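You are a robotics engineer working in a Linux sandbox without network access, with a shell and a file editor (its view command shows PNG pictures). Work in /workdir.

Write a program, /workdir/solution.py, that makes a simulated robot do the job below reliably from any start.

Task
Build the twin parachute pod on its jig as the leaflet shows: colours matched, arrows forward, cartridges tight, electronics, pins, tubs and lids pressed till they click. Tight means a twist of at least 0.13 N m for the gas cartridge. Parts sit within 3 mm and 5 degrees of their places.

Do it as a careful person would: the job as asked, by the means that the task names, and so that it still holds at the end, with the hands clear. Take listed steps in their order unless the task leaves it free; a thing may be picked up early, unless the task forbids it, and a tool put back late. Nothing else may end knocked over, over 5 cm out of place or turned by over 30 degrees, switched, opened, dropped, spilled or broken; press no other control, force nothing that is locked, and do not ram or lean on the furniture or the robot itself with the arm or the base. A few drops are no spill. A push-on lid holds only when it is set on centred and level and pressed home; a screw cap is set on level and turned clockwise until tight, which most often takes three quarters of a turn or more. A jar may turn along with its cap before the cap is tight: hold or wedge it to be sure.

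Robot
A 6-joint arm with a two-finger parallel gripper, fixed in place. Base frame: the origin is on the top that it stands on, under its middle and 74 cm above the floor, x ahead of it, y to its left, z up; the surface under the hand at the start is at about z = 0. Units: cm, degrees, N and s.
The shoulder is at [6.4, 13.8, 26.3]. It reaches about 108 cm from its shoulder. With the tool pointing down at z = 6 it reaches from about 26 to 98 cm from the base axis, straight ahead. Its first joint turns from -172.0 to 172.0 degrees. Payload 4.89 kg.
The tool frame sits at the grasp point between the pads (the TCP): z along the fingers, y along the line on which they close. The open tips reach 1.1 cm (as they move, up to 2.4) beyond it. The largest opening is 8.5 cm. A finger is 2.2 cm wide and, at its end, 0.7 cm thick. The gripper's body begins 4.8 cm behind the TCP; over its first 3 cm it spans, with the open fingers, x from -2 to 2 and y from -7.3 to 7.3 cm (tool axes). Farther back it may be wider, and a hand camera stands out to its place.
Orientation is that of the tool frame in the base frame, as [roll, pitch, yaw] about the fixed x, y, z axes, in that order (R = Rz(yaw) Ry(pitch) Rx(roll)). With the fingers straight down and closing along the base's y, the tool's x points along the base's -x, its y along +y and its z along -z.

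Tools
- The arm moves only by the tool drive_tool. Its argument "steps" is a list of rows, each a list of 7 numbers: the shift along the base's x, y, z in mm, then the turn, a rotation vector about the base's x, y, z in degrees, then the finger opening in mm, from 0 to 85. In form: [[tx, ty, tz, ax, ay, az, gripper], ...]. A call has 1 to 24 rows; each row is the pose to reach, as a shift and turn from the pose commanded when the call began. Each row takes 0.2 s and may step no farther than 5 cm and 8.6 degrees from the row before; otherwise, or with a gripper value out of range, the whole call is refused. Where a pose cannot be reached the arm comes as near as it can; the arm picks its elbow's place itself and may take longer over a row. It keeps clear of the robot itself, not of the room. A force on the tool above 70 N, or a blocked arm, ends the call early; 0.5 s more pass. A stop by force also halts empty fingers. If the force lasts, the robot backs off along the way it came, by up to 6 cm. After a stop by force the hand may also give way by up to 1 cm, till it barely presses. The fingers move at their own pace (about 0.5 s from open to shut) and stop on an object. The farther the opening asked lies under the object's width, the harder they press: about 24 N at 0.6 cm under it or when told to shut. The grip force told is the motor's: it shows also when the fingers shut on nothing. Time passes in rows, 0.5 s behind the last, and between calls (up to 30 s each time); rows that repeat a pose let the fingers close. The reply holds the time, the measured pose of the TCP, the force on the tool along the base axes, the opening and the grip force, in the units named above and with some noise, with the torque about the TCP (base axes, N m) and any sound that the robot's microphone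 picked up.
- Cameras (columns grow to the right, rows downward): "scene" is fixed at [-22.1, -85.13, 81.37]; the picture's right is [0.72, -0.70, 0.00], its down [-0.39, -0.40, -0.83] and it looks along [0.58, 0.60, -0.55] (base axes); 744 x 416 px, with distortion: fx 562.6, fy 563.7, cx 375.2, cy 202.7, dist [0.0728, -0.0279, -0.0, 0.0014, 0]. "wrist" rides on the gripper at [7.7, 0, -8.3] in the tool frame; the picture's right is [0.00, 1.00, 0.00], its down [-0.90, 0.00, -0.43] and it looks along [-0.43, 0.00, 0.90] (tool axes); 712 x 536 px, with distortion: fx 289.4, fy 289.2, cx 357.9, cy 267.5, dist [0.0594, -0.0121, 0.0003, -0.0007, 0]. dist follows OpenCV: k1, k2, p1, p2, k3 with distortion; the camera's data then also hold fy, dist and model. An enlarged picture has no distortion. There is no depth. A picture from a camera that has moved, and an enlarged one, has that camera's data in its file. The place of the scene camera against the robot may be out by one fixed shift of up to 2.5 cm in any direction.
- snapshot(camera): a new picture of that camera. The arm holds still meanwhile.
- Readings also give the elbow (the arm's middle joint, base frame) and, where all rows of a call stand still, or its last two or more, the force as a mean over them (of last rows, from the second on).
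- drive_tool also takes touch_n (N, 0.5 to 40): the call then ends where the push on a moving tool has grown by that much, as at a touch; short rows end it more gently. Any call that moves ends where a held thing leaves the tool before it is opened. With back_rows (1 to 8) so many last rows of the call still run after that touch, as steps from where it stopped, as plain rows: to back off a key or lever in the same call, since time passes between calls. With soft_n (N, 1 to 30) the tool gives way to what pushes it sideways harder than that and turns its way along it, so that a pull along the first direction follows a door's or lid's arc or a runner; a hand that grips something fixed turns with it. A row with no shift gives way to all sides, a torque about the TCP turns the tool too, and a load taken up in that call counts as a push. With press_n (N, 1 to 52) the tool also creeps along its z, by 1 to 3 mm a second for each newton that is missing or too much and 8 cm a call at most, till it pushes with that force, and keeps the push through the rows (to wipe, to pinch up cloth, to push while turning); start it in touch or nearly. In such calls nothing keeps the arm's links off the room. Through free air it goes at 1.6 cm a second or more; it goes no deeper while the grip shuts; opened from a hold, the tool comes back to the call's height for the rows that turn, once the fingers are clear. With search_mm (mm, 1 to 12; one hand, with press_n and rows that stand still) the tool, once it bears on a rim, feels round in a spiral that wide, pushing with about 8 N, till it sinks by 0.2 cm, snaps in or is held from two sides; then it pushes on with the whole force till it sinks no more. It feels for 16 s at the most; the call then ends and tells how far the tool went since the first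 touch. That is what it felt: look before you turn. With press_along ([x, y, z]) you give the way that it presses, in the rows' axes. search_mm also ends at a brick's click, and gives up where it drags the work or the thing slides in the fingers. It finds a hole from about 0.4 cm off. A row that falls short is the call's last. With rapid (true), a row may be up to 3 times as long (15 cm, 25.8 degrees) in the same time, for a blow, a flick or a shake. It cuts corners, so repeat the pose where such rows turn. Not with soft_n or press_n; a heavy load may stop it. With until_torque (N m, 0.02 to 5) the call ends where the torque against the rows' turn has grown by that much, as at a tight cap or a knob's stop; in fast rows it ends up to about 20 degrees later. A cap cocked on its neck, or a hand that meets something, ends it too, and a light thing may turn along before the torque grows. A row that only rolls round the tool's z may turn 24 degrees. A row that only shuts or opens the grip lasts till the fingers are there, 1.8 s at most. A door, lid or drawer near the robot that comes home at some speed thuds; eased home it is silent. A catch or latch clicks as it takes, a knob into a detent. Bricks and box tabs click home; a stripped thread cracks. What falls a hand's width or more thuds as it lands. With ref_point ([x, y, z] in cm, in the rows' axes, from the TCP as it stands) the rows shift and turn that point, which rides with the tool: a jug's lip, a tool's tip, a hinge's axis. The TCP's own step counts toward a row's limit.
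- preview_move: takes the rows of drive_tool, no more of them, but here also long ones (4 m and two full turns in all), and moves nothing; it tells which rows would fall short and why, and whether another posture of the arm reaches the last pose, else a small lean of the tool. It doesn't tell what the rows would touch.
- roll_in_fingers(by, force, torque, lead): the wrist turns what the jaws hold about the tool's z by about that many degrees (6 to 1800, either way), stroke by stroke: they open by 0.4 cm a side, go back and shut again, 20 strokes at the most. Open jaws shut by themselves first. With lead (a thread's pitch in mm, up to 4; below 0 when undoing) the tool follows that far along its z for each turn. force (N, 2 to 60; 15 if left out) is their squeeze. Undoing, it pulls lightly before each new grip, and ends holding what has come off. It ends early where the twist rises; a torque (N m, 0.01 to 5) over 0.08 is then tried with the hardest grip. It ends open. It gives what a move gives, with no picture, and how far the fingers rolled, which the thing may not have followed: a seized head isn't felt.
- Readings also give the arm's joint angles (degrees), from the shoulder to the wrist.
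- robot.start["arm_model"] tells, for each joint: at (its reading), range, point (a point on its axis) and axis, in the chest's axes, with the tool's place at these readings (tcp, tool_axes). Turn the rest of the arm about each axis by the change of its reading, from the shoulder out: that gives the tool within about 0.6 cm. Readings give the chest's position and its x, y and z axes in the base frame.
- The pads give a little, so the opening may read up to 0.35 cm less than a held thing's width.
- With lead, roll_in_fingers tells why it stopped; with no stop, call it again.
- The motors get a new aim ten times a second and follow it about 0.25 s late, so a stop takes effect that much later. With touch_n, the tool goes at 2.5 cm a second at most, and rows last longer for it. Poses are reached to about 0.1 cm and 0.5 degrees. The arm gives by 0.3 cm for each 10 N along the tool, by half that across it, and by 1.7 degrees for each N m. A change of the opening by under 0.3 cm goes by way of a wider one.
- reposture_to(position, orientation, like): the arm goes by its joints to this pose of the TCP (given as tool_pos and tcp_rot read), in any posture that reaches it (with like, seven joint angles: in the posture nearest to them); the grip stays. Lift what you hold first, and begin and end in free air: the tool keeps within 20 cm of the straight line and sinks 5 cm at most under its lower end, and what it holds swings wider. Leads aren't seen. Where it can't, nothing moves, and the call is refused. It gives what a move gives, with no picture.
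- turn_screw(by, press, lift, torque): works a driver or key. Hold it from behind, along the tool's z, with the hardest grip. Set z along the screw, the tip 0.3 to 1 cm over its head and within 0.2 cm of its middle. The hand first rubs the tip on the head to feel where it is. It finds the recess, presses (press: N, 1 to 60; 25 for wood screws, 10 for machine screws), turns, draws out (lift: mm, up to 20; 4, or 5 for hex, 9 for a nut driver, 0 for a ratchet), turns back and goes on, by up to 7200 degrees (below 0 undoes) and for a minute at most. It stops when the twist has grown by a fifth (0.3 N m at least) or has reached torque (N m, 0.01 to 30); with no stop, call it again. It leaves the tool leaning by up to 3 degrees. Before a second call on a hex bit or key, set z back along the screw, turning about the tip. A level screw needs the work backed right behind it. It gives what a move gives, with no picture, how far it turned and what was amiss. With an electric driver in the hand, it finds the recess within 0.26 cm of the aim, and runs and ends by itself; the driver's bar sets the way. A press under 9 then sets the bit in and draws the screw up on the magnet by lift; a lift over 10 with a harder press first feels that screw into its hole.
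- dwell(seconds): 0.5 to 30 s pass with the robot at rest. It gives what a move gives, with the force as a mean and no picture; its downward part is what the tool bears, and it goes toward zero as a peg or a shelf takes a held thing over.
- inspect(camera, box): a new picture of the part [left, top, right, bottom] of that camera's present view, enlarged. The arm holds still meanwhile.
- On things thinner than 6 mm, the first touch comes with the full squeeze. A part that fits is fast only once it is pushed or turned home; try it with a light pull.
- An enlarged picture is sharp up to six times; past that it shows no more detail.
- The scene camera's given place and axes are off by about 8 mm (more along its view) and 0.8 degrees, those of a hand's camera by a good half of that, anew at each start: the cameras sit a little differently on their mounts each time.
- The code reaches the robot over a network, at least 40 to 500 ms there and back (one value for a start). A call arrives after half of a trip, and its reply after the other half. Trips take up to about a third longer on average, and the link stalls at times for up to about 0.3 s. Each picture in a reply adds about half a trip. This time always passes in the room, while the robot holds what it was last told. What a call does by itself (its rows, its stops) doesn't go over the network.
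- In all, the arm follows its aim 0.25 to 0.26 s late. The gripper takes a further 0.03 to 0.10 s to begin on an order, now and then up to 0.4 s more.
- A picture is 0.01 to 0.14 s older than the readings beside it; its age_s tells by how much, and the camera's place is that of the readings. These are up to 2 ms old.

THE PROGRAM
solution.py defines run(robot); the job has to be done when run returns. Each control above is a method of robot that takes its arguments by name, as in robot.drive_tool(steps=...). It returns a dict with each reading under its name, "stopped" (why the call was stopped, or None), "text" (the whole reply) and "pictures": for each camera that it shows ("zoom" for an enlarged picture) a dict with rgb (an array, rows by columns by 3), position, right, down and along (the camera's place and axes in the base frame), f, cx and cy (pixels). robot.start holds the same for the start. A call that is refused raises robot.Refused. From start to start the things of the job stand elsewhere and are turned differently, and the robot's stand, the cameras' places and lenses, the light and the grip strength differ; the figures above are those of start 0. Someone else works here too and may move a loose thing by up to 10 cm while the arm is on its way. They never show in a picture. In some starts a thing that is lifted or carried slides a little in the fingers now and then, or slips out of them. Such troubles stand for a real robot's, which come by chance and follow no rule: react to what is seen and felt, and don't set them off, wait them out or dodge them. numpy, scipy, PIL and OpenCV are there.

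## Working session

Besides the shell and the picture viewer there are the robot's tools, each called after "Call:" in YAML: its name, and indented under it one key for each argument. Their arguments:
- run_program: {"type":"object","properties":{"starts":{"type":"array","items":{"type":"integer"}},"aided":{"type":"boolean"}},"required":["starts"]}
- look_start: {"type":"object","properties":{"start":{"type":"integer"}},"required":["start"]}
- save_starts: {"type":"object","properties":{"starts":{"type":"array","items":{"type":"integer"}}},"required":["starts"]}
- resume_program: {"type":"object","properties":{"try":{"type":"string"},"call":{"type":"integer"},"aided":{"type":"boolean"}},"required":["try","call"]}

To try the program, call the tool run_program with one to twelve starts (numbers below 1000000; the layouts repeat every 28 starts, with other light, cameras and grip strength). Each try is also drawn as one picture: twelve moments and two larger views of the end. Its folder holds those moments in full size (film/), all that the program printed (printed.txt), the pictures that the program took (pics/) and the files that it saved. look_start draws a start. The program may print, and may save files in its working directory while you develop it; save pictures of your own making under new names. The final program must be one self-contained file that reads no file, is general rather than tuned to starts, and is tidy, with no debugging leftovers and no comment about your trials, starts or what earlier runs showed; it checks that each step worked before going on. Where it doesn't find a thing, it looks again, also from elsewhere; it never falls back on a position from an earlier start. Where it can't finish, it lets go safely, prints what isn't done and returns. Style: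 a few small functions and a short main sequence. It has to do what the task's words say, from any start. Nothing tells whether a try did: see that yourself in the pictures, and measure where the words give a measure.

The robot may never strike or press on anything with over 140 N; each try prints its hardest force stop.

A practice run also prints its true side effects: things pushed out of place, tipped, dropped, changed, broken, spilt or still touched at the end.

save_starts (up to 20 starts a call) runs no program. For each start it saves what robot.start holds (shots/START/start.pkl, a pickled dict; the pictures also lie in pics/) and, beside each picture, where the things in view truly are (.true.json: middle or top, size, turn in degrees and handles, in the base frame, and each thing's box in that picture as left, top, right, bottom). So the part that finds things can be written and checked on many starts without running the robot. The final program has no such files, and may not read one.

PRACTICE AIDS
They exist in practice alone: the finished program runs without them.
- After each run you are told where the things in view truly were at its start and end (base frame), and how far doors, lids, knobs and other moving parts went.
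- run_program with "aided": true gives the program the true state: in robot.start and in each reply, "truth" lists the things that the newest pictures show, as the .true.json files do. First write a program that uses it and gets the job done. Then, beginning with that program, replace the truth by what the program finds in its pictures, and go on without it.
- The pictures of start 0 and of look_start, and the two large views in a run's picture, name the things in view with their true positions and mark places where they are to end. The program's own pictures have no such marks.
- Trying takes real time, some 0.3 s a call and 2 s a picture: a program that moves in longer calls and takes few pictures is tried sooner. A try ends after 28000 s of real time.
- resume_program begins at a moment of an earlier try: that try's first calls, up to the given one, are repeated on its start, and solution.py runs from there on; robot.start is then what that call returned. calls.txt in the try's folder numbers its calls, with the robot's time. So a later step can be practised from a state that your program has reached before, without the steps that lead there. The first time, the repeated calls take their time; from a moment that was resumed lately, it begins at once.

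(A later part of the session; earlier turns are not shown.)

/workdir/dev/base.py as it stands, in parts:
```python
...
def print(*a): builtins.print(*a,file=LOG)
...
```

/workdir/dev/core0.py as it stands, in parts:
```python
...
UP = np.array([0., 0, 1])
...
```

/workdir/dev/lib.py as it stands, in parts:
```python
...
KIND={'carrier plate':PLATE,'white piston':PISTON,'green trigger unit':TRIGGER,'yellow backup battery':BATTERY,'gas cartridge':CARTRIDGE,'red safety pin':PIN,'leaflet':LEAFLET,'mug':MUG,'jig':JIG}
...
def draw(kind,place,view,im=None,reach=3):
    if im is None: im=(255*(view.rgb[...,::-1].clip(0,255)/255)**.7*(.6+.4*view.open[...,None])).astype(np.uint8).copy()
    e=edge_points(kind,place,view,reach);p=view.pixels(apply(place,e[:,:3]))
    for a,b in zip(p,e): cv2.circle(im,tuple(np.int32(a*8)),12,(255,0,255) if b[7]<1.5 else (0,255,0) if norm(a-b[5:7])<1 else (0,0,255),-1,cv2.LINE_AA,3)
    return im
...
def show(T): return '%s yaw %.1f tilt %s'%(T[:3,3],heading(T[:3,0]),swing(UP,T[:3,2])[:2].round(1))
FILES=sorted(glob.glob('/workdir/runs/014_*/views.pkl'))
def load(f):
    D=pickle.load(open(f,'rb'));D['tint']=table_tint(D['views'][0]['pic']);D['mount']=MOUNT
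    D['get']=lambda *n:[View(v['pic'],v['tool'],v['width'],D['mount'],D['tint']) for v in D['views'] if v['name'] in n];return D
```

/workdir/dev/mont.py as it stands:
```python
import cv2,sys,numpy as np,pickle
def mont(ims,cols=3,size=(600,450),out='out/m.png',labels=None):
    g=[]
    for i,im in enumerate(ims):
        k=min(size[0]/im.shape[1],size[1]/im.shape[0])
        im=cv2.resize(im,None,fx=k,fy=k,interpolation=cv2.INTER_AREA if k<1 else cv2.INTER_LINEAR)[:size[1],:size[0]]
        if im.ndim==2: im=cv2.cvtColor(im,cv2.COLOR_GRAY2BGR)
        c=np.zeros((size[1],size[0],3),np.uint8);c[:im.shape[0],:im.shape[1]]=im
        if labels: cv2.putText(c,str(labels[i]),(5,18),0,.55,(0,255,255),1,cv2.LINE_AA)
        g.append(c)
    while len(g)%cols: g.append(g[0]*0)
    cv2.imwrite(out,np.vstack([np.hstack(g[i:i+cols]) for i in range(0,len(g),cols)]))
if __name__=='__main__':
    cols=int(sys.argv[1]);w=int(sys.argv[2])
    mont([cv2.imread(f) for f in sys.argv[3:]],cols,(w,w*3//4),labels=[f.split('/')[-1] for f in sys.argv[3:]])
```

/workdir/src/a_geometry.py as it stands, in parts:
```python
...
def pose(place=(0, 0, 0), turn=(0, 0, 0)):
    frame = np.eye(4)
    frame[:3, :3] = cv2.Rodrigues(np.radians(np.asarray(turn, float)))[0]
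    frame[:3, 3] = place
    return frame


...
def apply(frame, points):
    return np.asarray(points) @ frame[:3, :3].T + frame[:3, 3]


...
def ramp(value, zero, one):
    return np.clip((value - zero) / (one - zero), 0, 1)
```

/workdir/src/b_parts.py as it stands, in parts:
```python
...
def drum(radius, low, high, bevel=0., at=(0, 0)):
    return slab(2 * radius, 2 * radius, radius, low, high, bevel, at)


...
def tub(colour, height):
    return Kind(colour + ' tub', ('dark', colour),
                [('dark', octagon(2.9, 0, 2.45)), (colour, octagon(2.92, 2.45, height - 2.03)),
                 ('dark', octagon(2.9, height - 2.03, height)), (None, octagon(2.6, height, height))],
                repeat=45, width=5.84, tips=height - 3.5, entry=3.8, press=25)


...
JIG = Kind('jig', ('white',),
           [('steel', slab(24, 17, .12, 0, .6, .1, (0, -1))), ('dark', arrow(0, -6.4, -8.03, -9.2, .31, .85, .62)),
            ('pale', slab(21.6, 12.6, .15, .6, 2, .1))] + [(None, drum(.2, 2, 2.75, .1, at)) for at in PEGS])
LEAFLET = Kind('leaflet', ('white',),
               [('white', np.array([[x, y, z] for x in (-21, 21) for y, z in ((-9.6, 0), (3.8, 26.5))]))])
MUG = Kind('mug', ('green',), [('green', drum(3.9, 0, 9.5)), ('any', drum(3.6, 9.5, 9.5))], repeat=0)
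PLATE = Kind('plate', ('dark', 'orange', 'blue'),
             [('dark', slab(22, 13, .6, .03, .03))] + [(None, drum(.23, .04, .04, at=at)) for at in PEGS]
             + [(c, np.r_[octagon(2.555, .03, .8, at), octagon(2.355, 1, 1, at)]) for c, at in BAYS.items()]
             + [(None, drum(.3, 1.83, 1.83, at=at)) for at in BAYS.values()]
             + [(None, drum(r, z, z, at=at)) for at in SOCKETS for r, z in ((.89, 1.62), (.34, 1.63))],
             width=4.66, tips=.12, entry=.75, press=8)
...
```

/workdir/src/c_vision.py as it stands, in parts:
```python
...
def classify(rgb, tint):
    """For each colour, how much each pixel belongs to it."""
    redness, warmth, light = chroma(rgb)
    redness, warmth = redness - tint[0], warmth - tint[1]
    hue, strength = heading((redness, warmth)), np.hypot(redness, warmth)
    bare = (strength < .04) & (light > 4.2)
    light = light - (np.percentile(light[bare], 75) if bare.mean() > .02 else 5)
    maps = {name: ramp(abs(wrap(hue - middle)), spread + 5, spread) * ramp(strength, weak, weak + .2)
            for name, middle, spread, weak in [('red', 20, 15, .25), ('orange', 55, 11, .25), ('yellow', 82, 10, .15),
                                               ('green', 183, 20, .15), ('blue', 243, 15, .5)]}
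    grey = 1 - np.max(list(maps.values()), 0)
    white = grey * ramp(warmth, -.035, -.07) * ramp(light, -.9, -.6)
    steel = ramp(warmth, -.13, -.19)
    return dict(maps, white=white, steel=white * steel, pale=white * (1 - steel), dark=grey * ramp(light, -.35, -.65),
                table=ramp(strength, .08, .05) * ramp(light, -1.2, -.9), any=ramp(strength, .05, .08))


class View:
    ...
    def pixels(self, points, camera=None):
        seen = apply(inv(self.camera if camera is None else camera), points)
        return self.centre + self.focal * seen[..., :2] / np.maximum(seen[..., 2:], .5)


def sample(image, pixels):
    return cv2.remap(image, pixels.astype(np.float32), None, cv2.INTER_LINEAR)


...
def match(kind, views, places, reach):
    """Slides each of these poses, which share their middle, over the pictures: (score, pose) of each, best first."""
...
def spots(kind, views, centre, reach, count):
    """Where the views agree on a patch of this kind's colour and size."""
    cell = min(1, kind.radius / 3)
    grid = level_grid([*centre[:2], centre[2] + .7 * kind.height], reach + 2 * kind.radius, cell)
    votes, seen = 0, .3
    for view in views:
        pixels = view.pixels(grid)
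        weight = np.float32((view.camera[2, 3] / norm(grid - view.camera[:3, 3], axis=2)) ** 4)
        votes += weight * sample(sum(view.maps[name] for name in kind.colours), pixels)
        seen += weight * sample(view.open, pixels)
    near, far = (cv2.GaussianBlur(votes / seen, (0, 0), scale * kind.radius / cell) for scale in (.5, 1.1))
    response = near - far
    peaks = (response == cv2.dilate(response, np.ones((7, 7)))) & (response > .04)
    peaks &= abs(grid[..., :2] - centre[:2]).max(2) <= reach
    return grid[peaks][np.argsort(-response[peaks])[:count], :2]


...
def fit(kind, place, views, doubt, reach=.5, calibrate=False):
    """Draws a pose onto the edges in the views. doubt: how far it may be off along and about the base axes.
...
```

View /workdir/out/a.png

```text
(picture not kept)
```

```bash
cd /workdir; cat > dev/t8.py <<'E'
exec(open('dev/lib.py').read())
C=dict(red=(0,0,255),orange=(0,128,255),yellow=(0,255,255),green=(0,200,0),blue=(255,60,0),dark=(110,0,110),table=(70,110,120),pale=(255,255,255),steel=(255,200,150))
ims=[]
for s,n,i in [(67,'first',0),(56,'wide',2),(65,'first',0)]:
    D=load(f'runs/014_start{s}/views.pkl');v=D['get'](n)[i];print(D['tint'])
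    ims+=[v.rgb[...,::-1].astype(np.uint8),sum(v.maps[k][...,None]*C[k] for k in C).clip(0,255).astype(np.uint8)]
mont(ims[::2]+ims[1::2],3,(660,500),'out/a.png')
E
python3 dev/t8.py
```

```text
(np.float32(0.09947014), np.float32(0.2519002))
(np.float32(0.042010307), np.float32(0.17985725))
(np.float32(0.026605606), np.float32(0.123159885))
```

View /workdir/out/a.png

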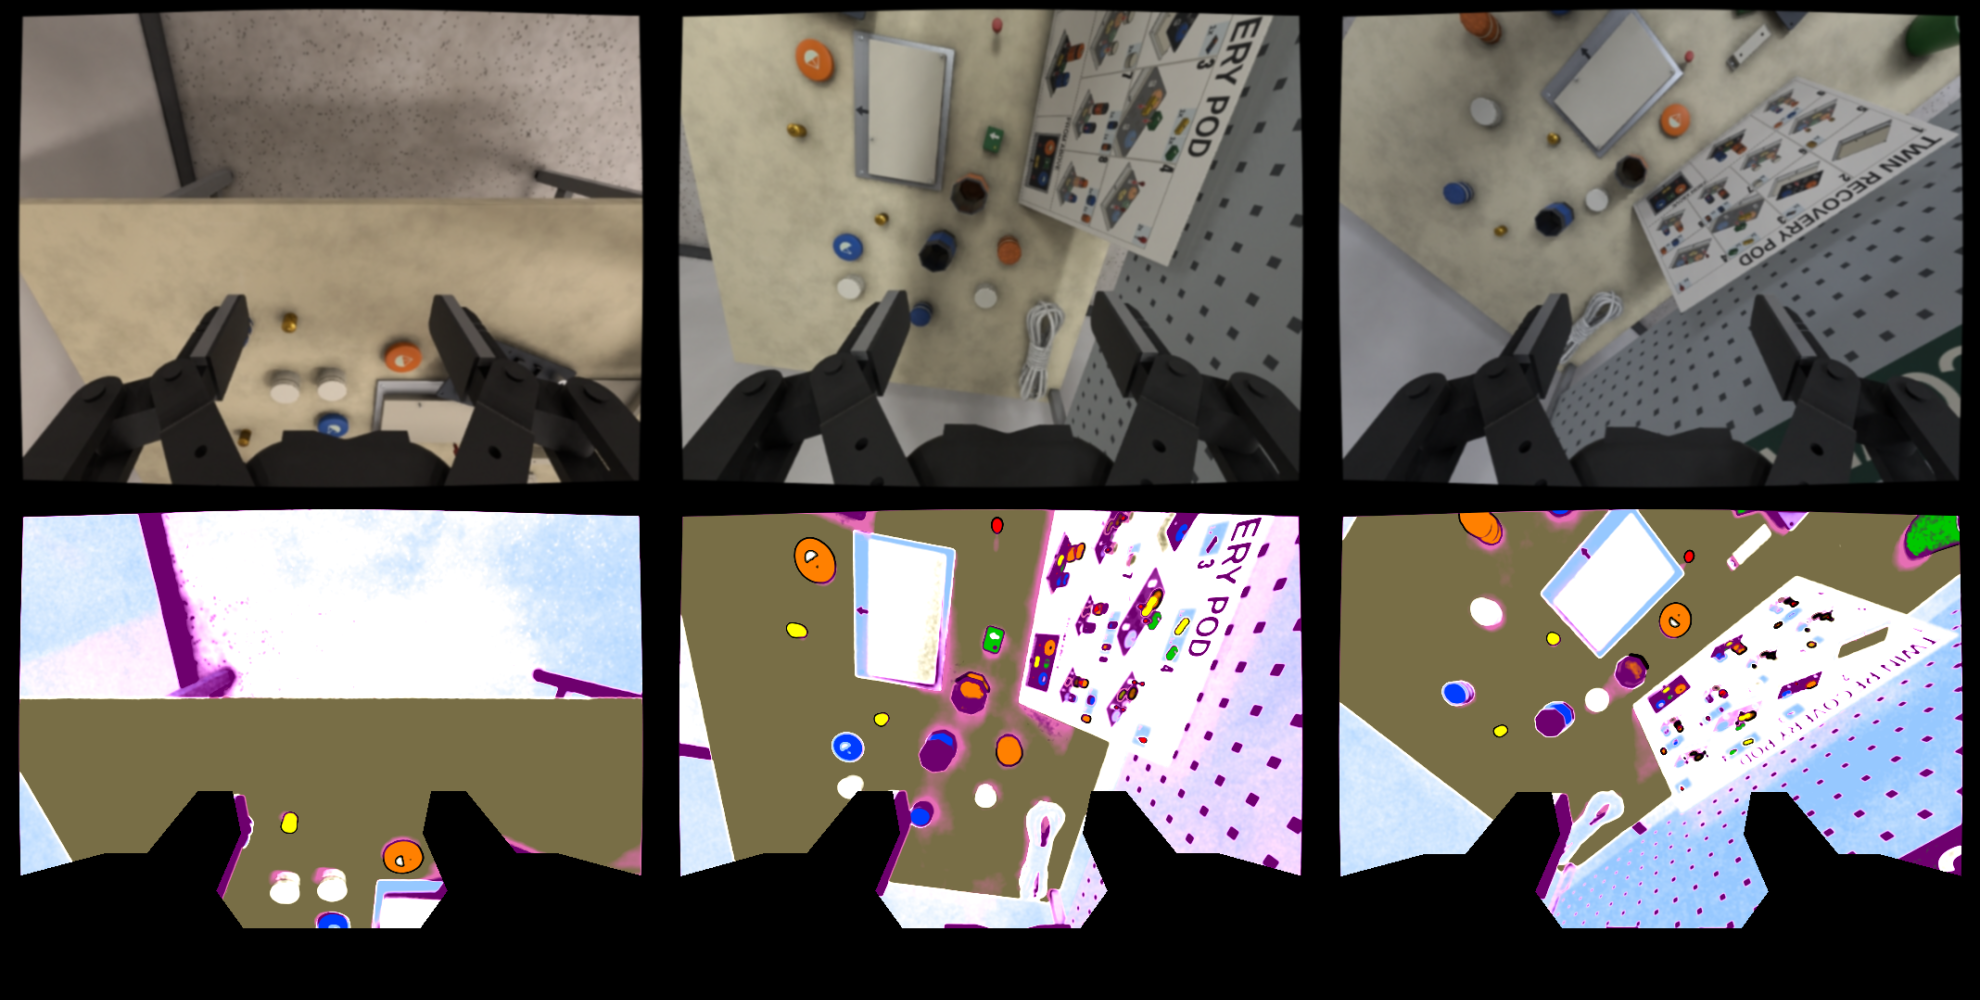

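```bash
cd /workdir; head -40 runs/014_start67/log.txt | cut -c1-400; grep -l "short\|stopped" runs/014*/log.txt; grep -h "short\|stopped" runs/014*/log.txt | cut -c1-300 | head; grep "^== " out/survey.txt | cut -c1-60
```

```text
t: 0.8
tool_pos: [-21.7, -74.5, 24.08]
tcp_rot: [180.0, 0.0, -180.0]
wrist_force: [-0.8, -0.2, 0.6]
torque: [-0.01, -0.03, 0.01]
gripper_width: 8.5
grasp_force: 0.1
joint angles: [-120.1, 44.9, 0.0, 57.1, 102.0, 90.0, -120.1]
elbow: [-8.34, -26.53, 56.29]
out of reach, approached as far as the arm can: row 1 (row 1: the arm would meet the robot's body; short by 1.7 cm and 0.0 degrees)
joints allow a turn about the tool's z of: [290.0, -50.0]
chest position: [0.0, 0.01, 26.31]
chest axes: [[1.0, 0.0, 0.0], [0.0, 1.0, 0.0], [0.0, 0.0, 1.0]]
travel [[-0.06, -0.04, 11.92], [0.0, 0.0, 0.0]] [  71.8 -120.1] [-120.1, 44.9, 0.0, 57.1, 102.0, 90.0, -120.1]
t: 1.7
tool_pos: [-21.59, -74.58, 24.17]
tcp_rot: [180.0, 0.0, -180.0]
wrist_force: [-0.3, -0.3, -0.5]
torque: [-0.01, 0.01, 0.0]
gripper_width: 8.5
grasp_force: 0.0
joint angles: [-120.0, 44.9, 0.0, 57.0, 101.9, 90.0, -120.0]
elbow: [-8.34, -26.53, 56.29]
out of reach, approached as far as the arm can: row 1 (row 1: the arm would meet the robot's body; short by 4.2 cm and 5.0 degrees)
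joints allow a turn about the tool's z of: [290.0, -50.0]
chest position: [0.0, 0.01, 26.31]
chest axes: [[1.0, 0.0, 0.0], [0.0, 1.0, 0.0], [0.0, 0.0, 1.0]]
travel [[43.75, 15.82, 28.89], [3.26, 4.27, -74.57]] [  71.9 -120. ] [-120.0, 44.9, 0.0, 57.0, 101.9, 90.0, -120.0]
t: 3.4
tool_pos: [-21.59, -74.58, 24.18]
tcp_rot: [180.0, 0.0, -180.0]
wrist_force: [0.1, -0.2, -0.2]
torque: [-0.02, 0.03, -0.01]
gripper_width: 8.5
grasp_force: 0.1
joint angles: [-120.0, 44.9, 0.0, 57.0, 101.9, 90.0, -120.0]
elbow: [-8.34, -26.53, 56.29]
out of reach, approached as far as the arm can: row 1 (row 1: the arm would meet the robot's body; short by 3.0 cm and 6.0 degrees)
joints allow a turn about the tool's z of: [290.0, -50.0]
chest position: [0.0, 0.01, 26.31]
runs/014_start56/log.txt
runs/014_start65/log.txt
runs/014_start67/log.txt
stopped in row 11: the arm was blocked (upper arm on something outside); the commanded pose is now the measured one
stopped in row 3: the arm was blocked (upper arm on something outside); the commanded pose is now the measured one
stopped in row 2: the arm was blocked (upper arm on something outside); the commanded pose is now the measured one
out of reach, approached as far as the arm can: row 8 (row 8: the arm would meet the robot's body; short by 0.4 cm and 2.0 degrees)
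out of reach, approached as far as the arm can: row 1 (row 1: the arm would meet the robot's body; short by 3.7 cm and 4.0 degrees)
out of reach, approached as far as the arm can: row 1 (row 1: the arm would meet the robot's body; short by 1.7 cm and 0.0 degrees)
out of reach, approached as far as the arm can: row 1 (row 1: the arm would meet the robot's body; short by 4.2 cm and 5.0 degrees)
out of reach, approached as far as the arm can: row 1 (row 1: the arm would meet the robot's body; short by 3.0 cm and 6.0 degrees)
== 0 [61.01, 11.75, 26.02] [-180.0, 0.0, 180.0] cam [-22.1  
== 1 [39.26, 18.44, 27.65] [-180.0, 0.0, 180.0] cam [ 40.42 
== 2 [39.15, -30.11, 26.61] [-180.0, 0.0, 180.0] cam [ 56.45
== 3 [-5.18, -56.56, 30.57] [-180.0, 0.0, -180.0] cam [   4.
== 4 [46.53, -1.43, 31.93] [180.0, 0.0, -180.0] cam [ 39.37 
== 5 [51.77, -36.46, 28.84] [180.0, 0.0, -180.0] cam [ -3.61
== 6 [-10.17, -76.95, 33.46] [180.0, 0.0, 180.0] cam [ -18.2
== 7 [40.97, -45.64, 28.91] [180.0, 0.0, 180.0] cam [  -0.41
== 8 [7.51, 46.8, 31.85] [-180.0, 0.0, 180.0] cam [103.1   5
== 9 [38.86, -24.49, 35.22] [-180.0, 0.0, -180.0] cam [-20.0
== 10 [46.61, 6.78, 27.72] [180.0, 0.0, 180.0] cam [110.6   
== 11 [37.51, -25.15, 35.15] [-180.0, 0.0, -180.0] cam [-23.
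== 12 [7.07, -44.73, 26.81] [180.0, 0.0, 179.9] cam [  -3.4 
== 13 [28.48, -41.79, 30.91] [180.0, 0.0, 180.0] cam [ 77.12
== 14 [25.74, -35.51, 34.6] [180.0, 0.0, 180.0] cam [   6.27
== 15 [41.35, -16.79, 24.84] [-179.9, 0.0, -179.9] cam [ 39.
== 16 [-14.68, -76.19, 33.13] [180.0, 0.0, -180.0] cam [  11
== 17 [28.3, -56.14, 32.36] [180.0, 0.0, -180.0] cam [ 34.03
== 18 [50.4, -17.5, 25.06] [180.0, 0.0, -179.9] cam [ 40.17 
== 19 [30.54, -50.57, 32.02] [180.0, 0.0, -180.0] cam [  7.0
== 20 [54.8, -18.69, 34.54] [180.0, 0.0, -179.9] cam [-33.38
== 21 [47.07, -32.26, 28.02] [-180.0, 0.0, -180.0] cam [  55
== 22 [39.11, -19.02, 30.63] [180.0, 0.0, 180.0] cam [ 68.1 
== 23 [16.77, -60.08, 30.19] [180.0, 0.0, 180.0] cam [  -5.7
== 24 [15.61, -45.95, 27.05] [180.0, 0.0, 180.0] cam [ -15.0
== 25 [47.12, 8.93, 35.1] [180.0, 0.0, 180.0] cam [ 66.23 -8
== 26 [48.98, 9.41, 27.16] [-180.0, 0.0, 180.0] cam [ 63.1  
== 27 [-12.7, -76.54, 25.52] [180.0, 0.0, 180.0] cam [   0.7
```

```bash
cd /workdir; for s in 56 65; do echo == $s; grep -B9 "short\|stopped" runs/014_start$s/log.txt | grep "^t:\|tool_pos\|joint angles\|elbow\|short\|stopped" | cut -c1-140; done; grep travel runs/014_start67/log.txt | head -8;  grep travel runs/014_start65/log.txt | sort -t, -k7 | awk '{print}' | grep -n "\-[23][0-9]\.[0-9], 0.0" | head; python3 - <<'E'
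import pickle,numpy as np
for s in range(28):
    d=pickle.load(open(f'shots/{s}/start.pkl','rb'));print(s,d['joint angles'][0],end='; ')
E
ls runs/014_start56/film runs/014_start67/film
```

```text
== 56
joint angles: [-74.3, -37.4, 0.0, 135.0, 96.7, 89.6, -30.1]
elbow: [-0.34, 24.87, 60.44]
stopped in row 11: the arm was blocked (upper arm on something outside); the commanded pose is now the measured one
joint angles: [-77.0, -39.0, 0.0, 143.1, 102.6, 89.5, -32.3]
elbow: [0.98, 26.18, 59.34]
stopped in row 3: the arm was blocked (upper arm on something outside); the commanded pose is now the measured one
joint angles: [-77.1, -39.0, 0.0, 142.0, 101.2, 89.5, -32.3]
elbow: [0.57, 26.14, 59.23]
stopped in row 2: the arm was blocked (upper arm on something outside); the commanded pose is now the measured one
== 65
t: 29.4
tool_pos: [8.62, -38.38, 29.95]
joint angles: [-106.1, -13.5, 0.0, 123.1, 107.6, 90.5, -79.9]
elbow: [9.47, 9.59, 67.46]
out of reach, approached as far as the arm can: row 8 (row 8: the arm would meet the robot's body; short by 0.4 cm and 2.0 degrees)
t: 30.3
tool_pos: [8.65, -38.41, 29.8]
joint angles: [-106.0, -13.4, 0.0, 123.2, 107.8, 90.6, -79.7]
elbow: [9.31, 9.29, 67.77]
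out of reach, approached as far as the arm can: row 1 (row 1: the arm would meet the robot's body; short by 3.7 cm and 4.0 degrees)
travel [[-0.06, -0.04, 11.92], [0.0, 0.0, 0.0]] [  71.8 -120.1] [-120.1, 44.9, 0.0, 57.1, 102.0, 90.0, -120.1]
travel [[43.75, 15.82, 28.89], [3.26, 4.27, -74.57]] [  71.9 -120. ] [-120.0, 44.9, 0.0, 57.0, 101.9, 90.0, -120.0]
travel [[26.07, 28.32, 19.34], [16.53, 16.0, -90.79]] [  71.9 -120. ] [-120.0, 44.9, 0.0, 57.0, 101.9, 90.0, -120.0]
travel [[-0.03, 0.09, 0.01], [0.1, -0.04, 0.18]] [ 59.  -14.9] [-55.9, 0.6, 0.0, 87.6, 82.5, 91.7, -14.9]
travel [[-0.02, 0.15, 0.01], [-0.31, -0.06, -0.4]] [ 76.7 -10.8] [-71.8, 35.9, 0.0, 40.3, 71.0, 90.9, -10.9]
travel [[-0.11, -0.02, -0.16], [-0.13, 0.35, -0.02]] [ 72.8 -10.4] [-81.3, 28.7, 0.0, 54.1, 101.6, 86.1, -10.3]
travel [[0.05, -0.07, 0.09], [0.33, -0.29, 0.19]] [ 73.8 -10.3] [-101.3, 30.6, 0.0, 50.9, 95.9, 87.6, -10.3]
travel [[-0.01, 0.09, -0.08], [-0.2, 0.3, 0.04]] [ 70.2 -11.7] [-102.7, 21.8, 0.0, 61.7, 78.4, 90.7, -11.8]
11:travel [[0.05, 0.12, -0.21], [0.11, -0.3, 0.06]] [ 34.7 -49.1] [-99.7, -23.9, 0.0, 129.9, 106.1, 90.2, -49.1]
12:travel [[0.24, 0.13, 0.01], [0.0, 0.0, 0.0]] [ 34.5 -49.7] [-100.2, -24.1, 0.0, 130.3, 106.2, 89.8, -49.6]
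13:travel [[-0.0, 0.01, -0.1], [-0.0, -0.0, -0.0]] [34.5 62.5] [-36.8, -24.4, 0.0, 130.2, 105.6, 90.0, 62.5]
14:travel [[0.05, -0.08, 0.04], [0.11, 0.08, -0.37]] [34.2 62.1] [-36.7, -24.9, 0.0, 130.8, 106.0, 90.0, 62.1]
15:travel [[0.0, -0.09, 0.13], [0.1, -0.1, 0.03]] [ 27.3 -26.6] [-24.6, -27.0, 0.0, 141.2, 114.2, 90.2, -26.5]
16:travel [[0.02, 0.05, -0.03], [0.25, -0.19, 0.04]] [27.4 83.3] [-24.8, -27.1, 0.0, 141.0, 113.8, 90.3, 83.3]
17:travel [[-0.01, -0.01, -0.01], [0.13, -0.06, -0.06]] [  27.4 -136.8] [-24.8, -27.1, 0.0, 141.1, 113.9, 90.1, -136.8]
21:travel [[-0.04, -0.06, -0.08], [0.0, -0.0, 0.1]] [  32.5 -136.5] [-24.6, -30.8, 0.0, 133.4, 102.6, 90.1, -136.6]
22:travel [[-0.05, -0.02, -0.03], [-0.16, 0.16, 0.04]] [32.4 83. ] [-25.1, -31.0, 0.0, 133.5, 102.6, 89.8, 83.0]
0 -1.7; 1 8.4; 2 -59.7; 3 -114.6; 4 -21.3; 5 -51.8; 6 -111.7; 7 -66.0; 8 71.5; 9 -55.8; 10 -9.5; 11 -58.0; 12 -106.1; 13 -78.1; 14 -80.2; 15 -45.4; 16 -114.9; 17 -81.2; 18 -37.8; 19 -77.9; 20 -35.8; 21 -53.0; 22 -50.4; 23 -92.5; 24 -94.8; 25 -6.3; 26 -5.4; 27 -113.5; runs/014_start56/film:
00_0s.png
01_14s.png
02_27s.png
03_47s.png
04_59s.png
05_76s.png
06_90s.png
07_104s.png
08_118s.png
09_141s.png
10_158s.png
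11_167s.png

runs/014_start67/film:
00_0s.png
01_17s.png
02_28s.png
03_42s.png
04_60s.png
05_77s.png
06_83s.png
07_94s.png
08_109s.png
09_123s.png
10_143s.png
11_155s.png
```

View /workdir/runs/014_start56/film.png

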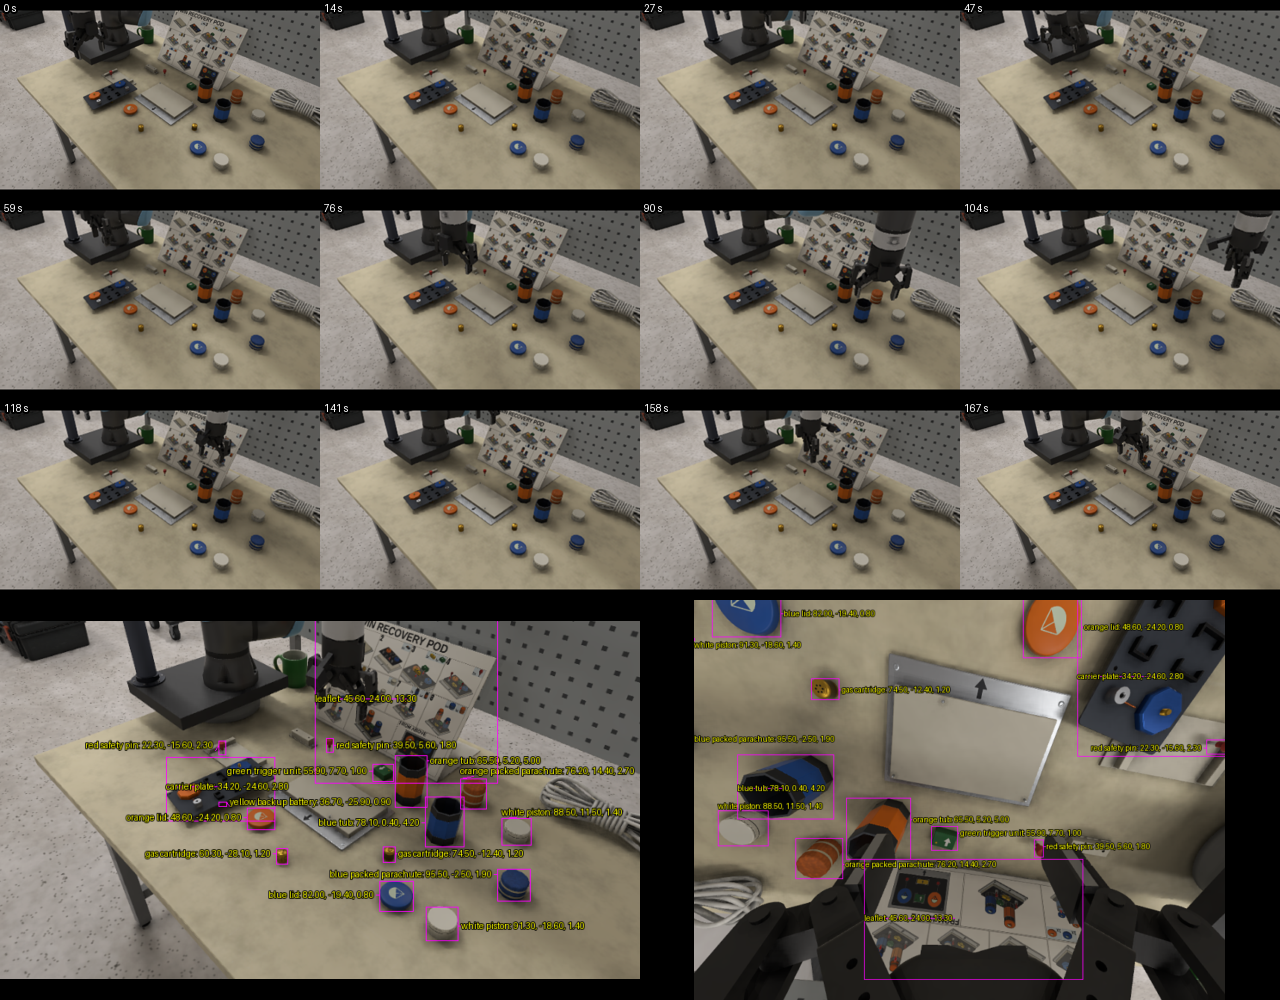

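```bash
cd /workdir; cat > dev/t9.py <<'E'
exec(open('dev/lib.py').read())
cal=pickle.load(open('out/cal.pkl','rb'));ims=[];im2=[]
for f in FILES[:9]:
    D=load(f);D['mount']=cal[f]['mount'];J=cal[f]['jig'];J[2,3]=0;V=D['get']('wide','first')
    def mos(G):
        G=apply(J,G);a=0;b=1e-9
        for v in V:
            p=v.pixels(G);w=(sample(v.open,p)>.99)*(50/norm(G-v.camera[:3,3],axis=2))**12;a=a+sample(v.rgb,p)*w[...,None];b=b+w
        return (a/b[...,None])[...,::-1].astype(np.uint8).copy()
    x,y=np.meshgrid(np.arange(-80,85,.25),np.arange(56,-50,-.25));im=mos(np.stack([x,y,0*x],-1))
    for k in range(-80,85,20): cv2.line(im,(320+4*k,0),(320+4*k,500),(0,120,0),1);cv2.line(im,(0,224-4*k),(700,224-4*k),(0,120,0),1)
    b=apply(inv(J),[6,0,0]);cv2.circle(im,(int(320+4*b[0]),int(224-4*b[1])),6,(0,0,255),-1);ims.append(im)
    if len(im2)<3:
        x,z=np.meshgrid(np.arange(-80,85,.25),np.arange(76,-30,-.25));im=mos(np.stack([x,0*x+47,z],-1))
        for k in range(-80,85,20): cv2.line(im,(320+4*k,0),(320+4*k,500),(0,120,0),1);cv2.line(im,(0,304-4*k),(700,304-4*k),(0,120,0),1)
        im2.append(im)
mont(ims[:6]+im2,3,(660,424),'out/a.png')
E
python3 dev/t9.py
```

```text
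(no output)
```

View /workdir/out/a.png

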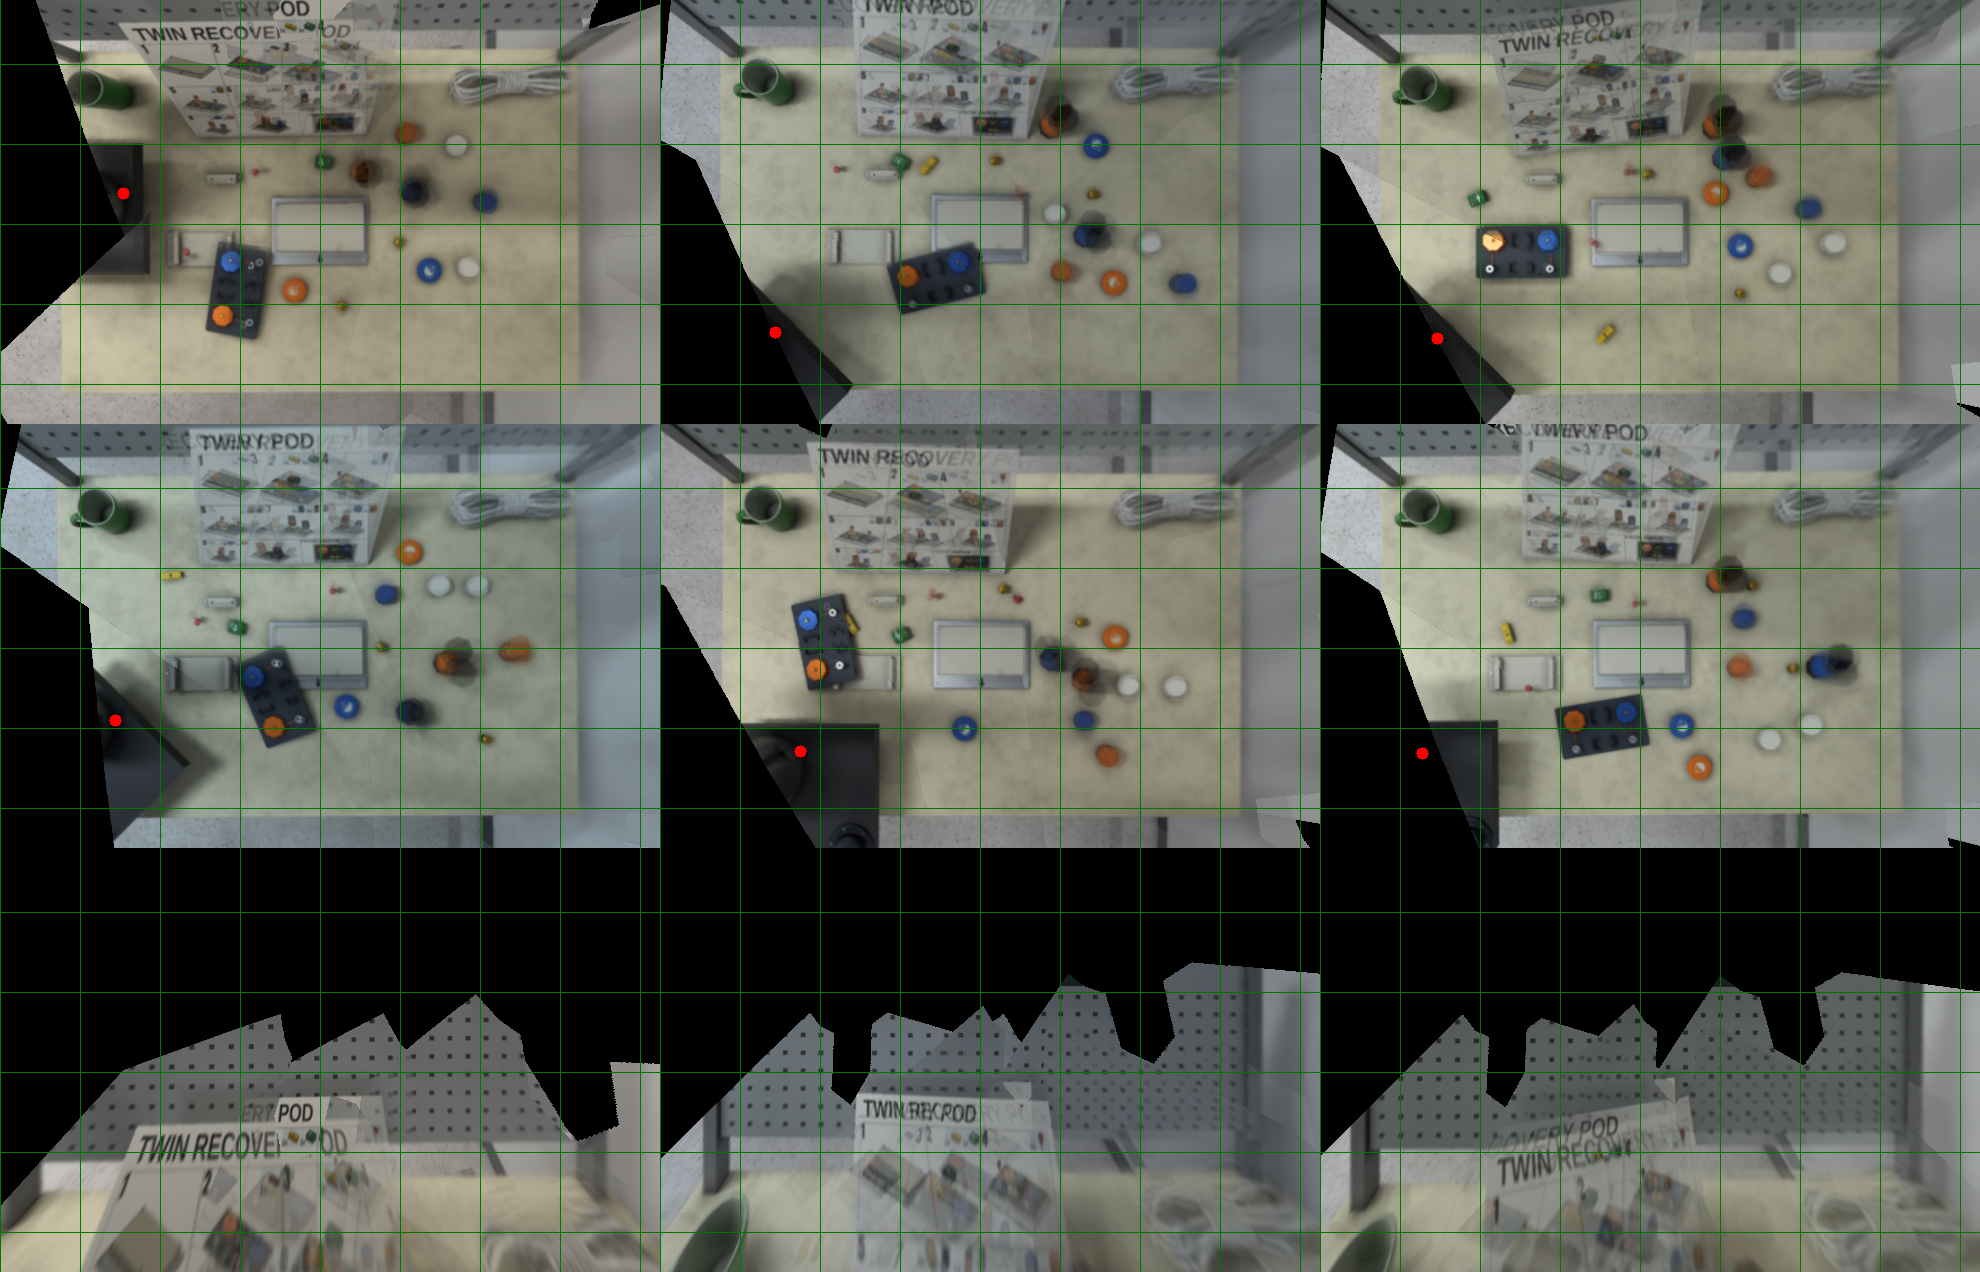

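```bash
cd /workdir; python3 - <<'E'
import re
s=open('src/c_vision.py').read()
s=s.replace("""    steel = ramp(warmth, -.13, -.19)
    return dict(maps, white=white, steel=white * steel, pale=white * (1 - steel), dark=grey * ramp(light, -.35, -.65),
                table=ramp(strength, .08, .05) * ramp(light, -1.2, -.9), any=ramp(strength, .05, .08))""",
"""    steel = ramp(warmth, -.14, -.2)
    table = ramp(strength, .08, .05) * ramp(light, -1.3, -1)
    dark = np.maximum(grey * (1 - table) * ramp(light, -.35, -.65), ramp(light, -1, -1.3))
    return dict(maps, white=white, steel=white * steel, pale=white * (1 - steel), dark=dark, table=table)""")
s=s.replace("sample(sum(view.maps[name] for name in kind.colours), pixels)","sample(view.maps[kind.colours[0]], pixels)").replace(".7 * kind.height",".6 * kind.height").replace("(response > .04)","(response > .02)")
open('src/c_vision.py','w').write(s)
s=open('src/b_parts.py').read()
s=s.replace("('dark', colour),\n","(colour, 'dark'),\n").replace("('any', drum(3.6","('dark', drum(3.6").replace("((-9.6, 0), (3.8, 26.5))","((-9.6, 0), (3.8, 26.5), (9.6, 0))")
open('src/b_parts.py','w').write(s)
E
cat > dev/t10.py <<'E'
exec(open('dev/lib.py').read())
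import collections
def best_views(views,kind,at,n=3):
    P=kind.points[::7]*1.2+[*at[:2],0]
    return sorted(views,key=lambda v:norm(v.camera[:3,3]-P.mean(0))*(2-sample(v.open,v.pixels(P)[None]).mean())**4)[:n]
def upright(kind,at,step=15): return [pose([*at,0],UP*y) for y in np.arange(0,kind.repeat or 1,step)]
cal=pickle.load(open('out/cal.pkl','rb'));R=collections.defaultdict(list);ims=[]
for f in FILES:
    D=load(f);t=time.time();D['mount']=cal[f]['mount'];J=cal[f]['jig'];V=D['get']('wide')
    if '67' in f: J=D['jig']
    J[2,3]=0
    r=match(LEAFLET,V,[J@pose((0,30,0),UP*y) for y in range(-24,25,4)],25)[0];s,L,_=fit(LEAFLET,r[1],V,[3,3,.01,.01,.01,5],2.5)
    print(f[-12:-10],round(r[0],2),round(s,2),show(r[1]),show(L),[(o['centre'],o['yaw']) for o in D['truth'] if o['name']=='leaflet'][:1]);ims.append(draw(LEAFLET,L,V[2]))
    for name,k in KIND.items():
        if k in(JIG,LEAFLET): continue
        T=[o for o in D['truth'] if o['name']==name];res=[]
        for s in spots(k,V,J[:3,3],60,8):
            W=best_views(V,k,s);a,P=match(k,W,upright(k,s),k.radius*.7+1.5)[0]
            if a>.25: b,P,_=fit(k,P,W,[1,1,1.5,6,6,10] if k is PLATE else [1,1,.15,.1,.1,10],2 if k is PLATE else .5);res.append((a*(.3+.7*b),P))
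        res.sort(key=lambda e:-e[0])
        d=[min([norm(P[:2,3]-o['centre'][:2]) for o in T]+[99]) for _,P in res]
        tr=['%02d'%(100*s) for (s,_),x in zip(res,d) if x<1.5]
        R[k.name].append(' '.join(tr+['--']*(len(T)-len(tr)))+'/'+(['%02d'%(100*s) for (s,_),x in zip(res,d) if x>=1.5]+['  '])[0])
for k,v in R.items(): print('%-17s'%k,' | '.join(v))
mont(ims[:3],3,(660,500),'out/a.png')
E
time python3 dev/t10.py
```

```text
56 0.14 0.42 [48.   23.33  0.  ] yaw 3.7 tilt [-0. -0.] [45.53 24.02  0.  ] yaw 1.1 tilt [-0. -0.] [([45.6, 24.0, 13.3], 1.0)]
57 0.21 0.5 [77.67 10.59 -0.  ] yaw -44.9 tilt [-0. -0.] [77.03 12.15  0.  ] yaw -46.4 tilt [-0. -0.] [([76.9, 12.0, 13.3], -46.0)]
58 0.2 0.42 [76.08 10.99 -0.  ] yaw -37.6 tilt [-0. -0.] [74.51 12.48 -0.  ] yaw -38.1 tilt [-0. -0.] [([74.4, 12.5, 13.3], -38.0)]
60 0.19 0.37 [71.44  2.21 -0.  ] yaw -41.4 tilt [-0. -0.] [70.55  4.41  0.  ] yaw -41.2 tilt [-0. -0.] [([70.1, 4.2, 13.3], -45.0)]
61 0.18 0.37 [ 61.98 -31.27  -0.  ] yaw -93.8 tilt [-0. -0.] [ 61.23 -29.53   0.  ] yaw -93.5 tilt [-0. -0.] [([60.3, -29.7, 13.3], -91.0)]
62 0.21 0.46 [ 62.95 -48.97  -0.  ] yaw -90.6 tilt [-0.  0.] [ 63.27 -46.85   0.  ] yaw -93.0 tilt [-0.  0.] [([63.2, -46.9, 13.3], -93.0)]
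63 0.22 0.52 [ 62.77 -48.86  -0.  ] yaw -86.1 tilt [-0.  0.] [ 63.07 -47.62  -0.  ] yaw -86.6 tilt [-0.  0.] [([62.6, -47.6, 13.3], -86.0)]
64 0.22 0.47 [-11.12  77.13  -0.  ] yaw 41.0 tilt [ 0. -0.] [-11.99  76.07   0.  ] yaw 43.6 tilt [ 0. -0.] [([-11.8, 75.8, 13.3], 44.0)]
65 0.24 0.4 [ 62.37 -30.16   0.  ] yaw -90.5 tilt [-0. -0.] [ 62.5 -28.3   0. ] yaw -93.2 tilt [-0. -0.] [([62.3, -28.4, 13.3], -94.0)]
66 0.21 0.44 [46.89 63.25 -0.  ] yaw 0.5 tilt [-0. -0.] [45.61 63.54 -0.  ] yaw 2.7 tilt [-0. -0.] [([45.8, 63.1, 13.3], 3.0)]
67 0.18 0.38 [ 52.33 -51.24   0.  ] yaw -86.0 tilt [0. 0.] [ 52.18 -50.92   0.  ] yaw -89.0 tilt [-0.  0.] [([51.4, -50.7, 13.3], -91.0)]
plate             45/   | 54/14 | 30/14 | 51/   | 34/12 | 53/   | 32/13 | 34/14 | 33/   | 32/14 | 40/14
piston            61 59/27 | 68 61/26 | 67 64/22 | 65 62/24 | 63 62/25 | 72 71/29 | 61 61/26 | 59 44/23 | 72 71/26 | 61 58/27 | 65 64/30
trigger unit      70/   | 75/   | 44/   | 50/   | 62/   | 71/   | 40/   | 42/   | 40/15 | 57/   | /  
battery           --/21 | 54/19 | 30/19 | 38/21 | 23/21 | 33/28 | 36/21 | 58/21 | /18 | 32/17 | 48/18
gas cartridge     48 48/17 | 55 49/29 | 48 42/17 | 56 51/19 | 53 48/17 | 56 48/21 | 52 49/18 | 56 48/30 | 53 46/16 | 45 39/20 | 52 52/29
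safety pin        62 41/12 | 64 41/15 | 56 53/15 | 66 42/14 | 66 24/14 | 66 --/14 | 60 60/11 | 54 41/14 | 70 44/13 | 64 60/12 | 67 --/14
mug               /   | /23 | /19 | /21 | /22 | /   | /14 | /22 | /36 | /20 | /11
orange tub        59/16 | 75/14 | 60/16 | 76/13 | 65/15 | 72/15 | 69/15 | 73/16 | 63/15 | 75/15 | 72/  
orange lid        69/27 | 71/27 | 61/25 | 67/24 | 72/26 | 60/29 | 70/21 | 72/28 | 72/20 | 65/25 | 61/26
orange parachute  78/30 | 79/36 | 71/28 | 76/37 | 72/31 | 84/33 | 81/22 | 80/28 | 59/26 | 76/26 | 77/30
blue tub          58/20 | 64/16 | 55/18 | 60/17 | 63/18 | 68/17 | 63/17 | 70/16 | 60/17 | 61/16 | 58/19
blue lid          82/20 | 82/30 | 72/24 | 83/32 | 56/19 | 83/32 | 80/20 | 60/25 | 55/20 | 71/21 | 77/23
blue parachute    52/32 | 49/42 | 48/36 | 62/42 | 62/26 | 57/37 | 55/29 | 50/44 | 62/26 | 49/32 | 48/42
real	1m50.868s
user	1m50.472s
sys	0m0.948s
```

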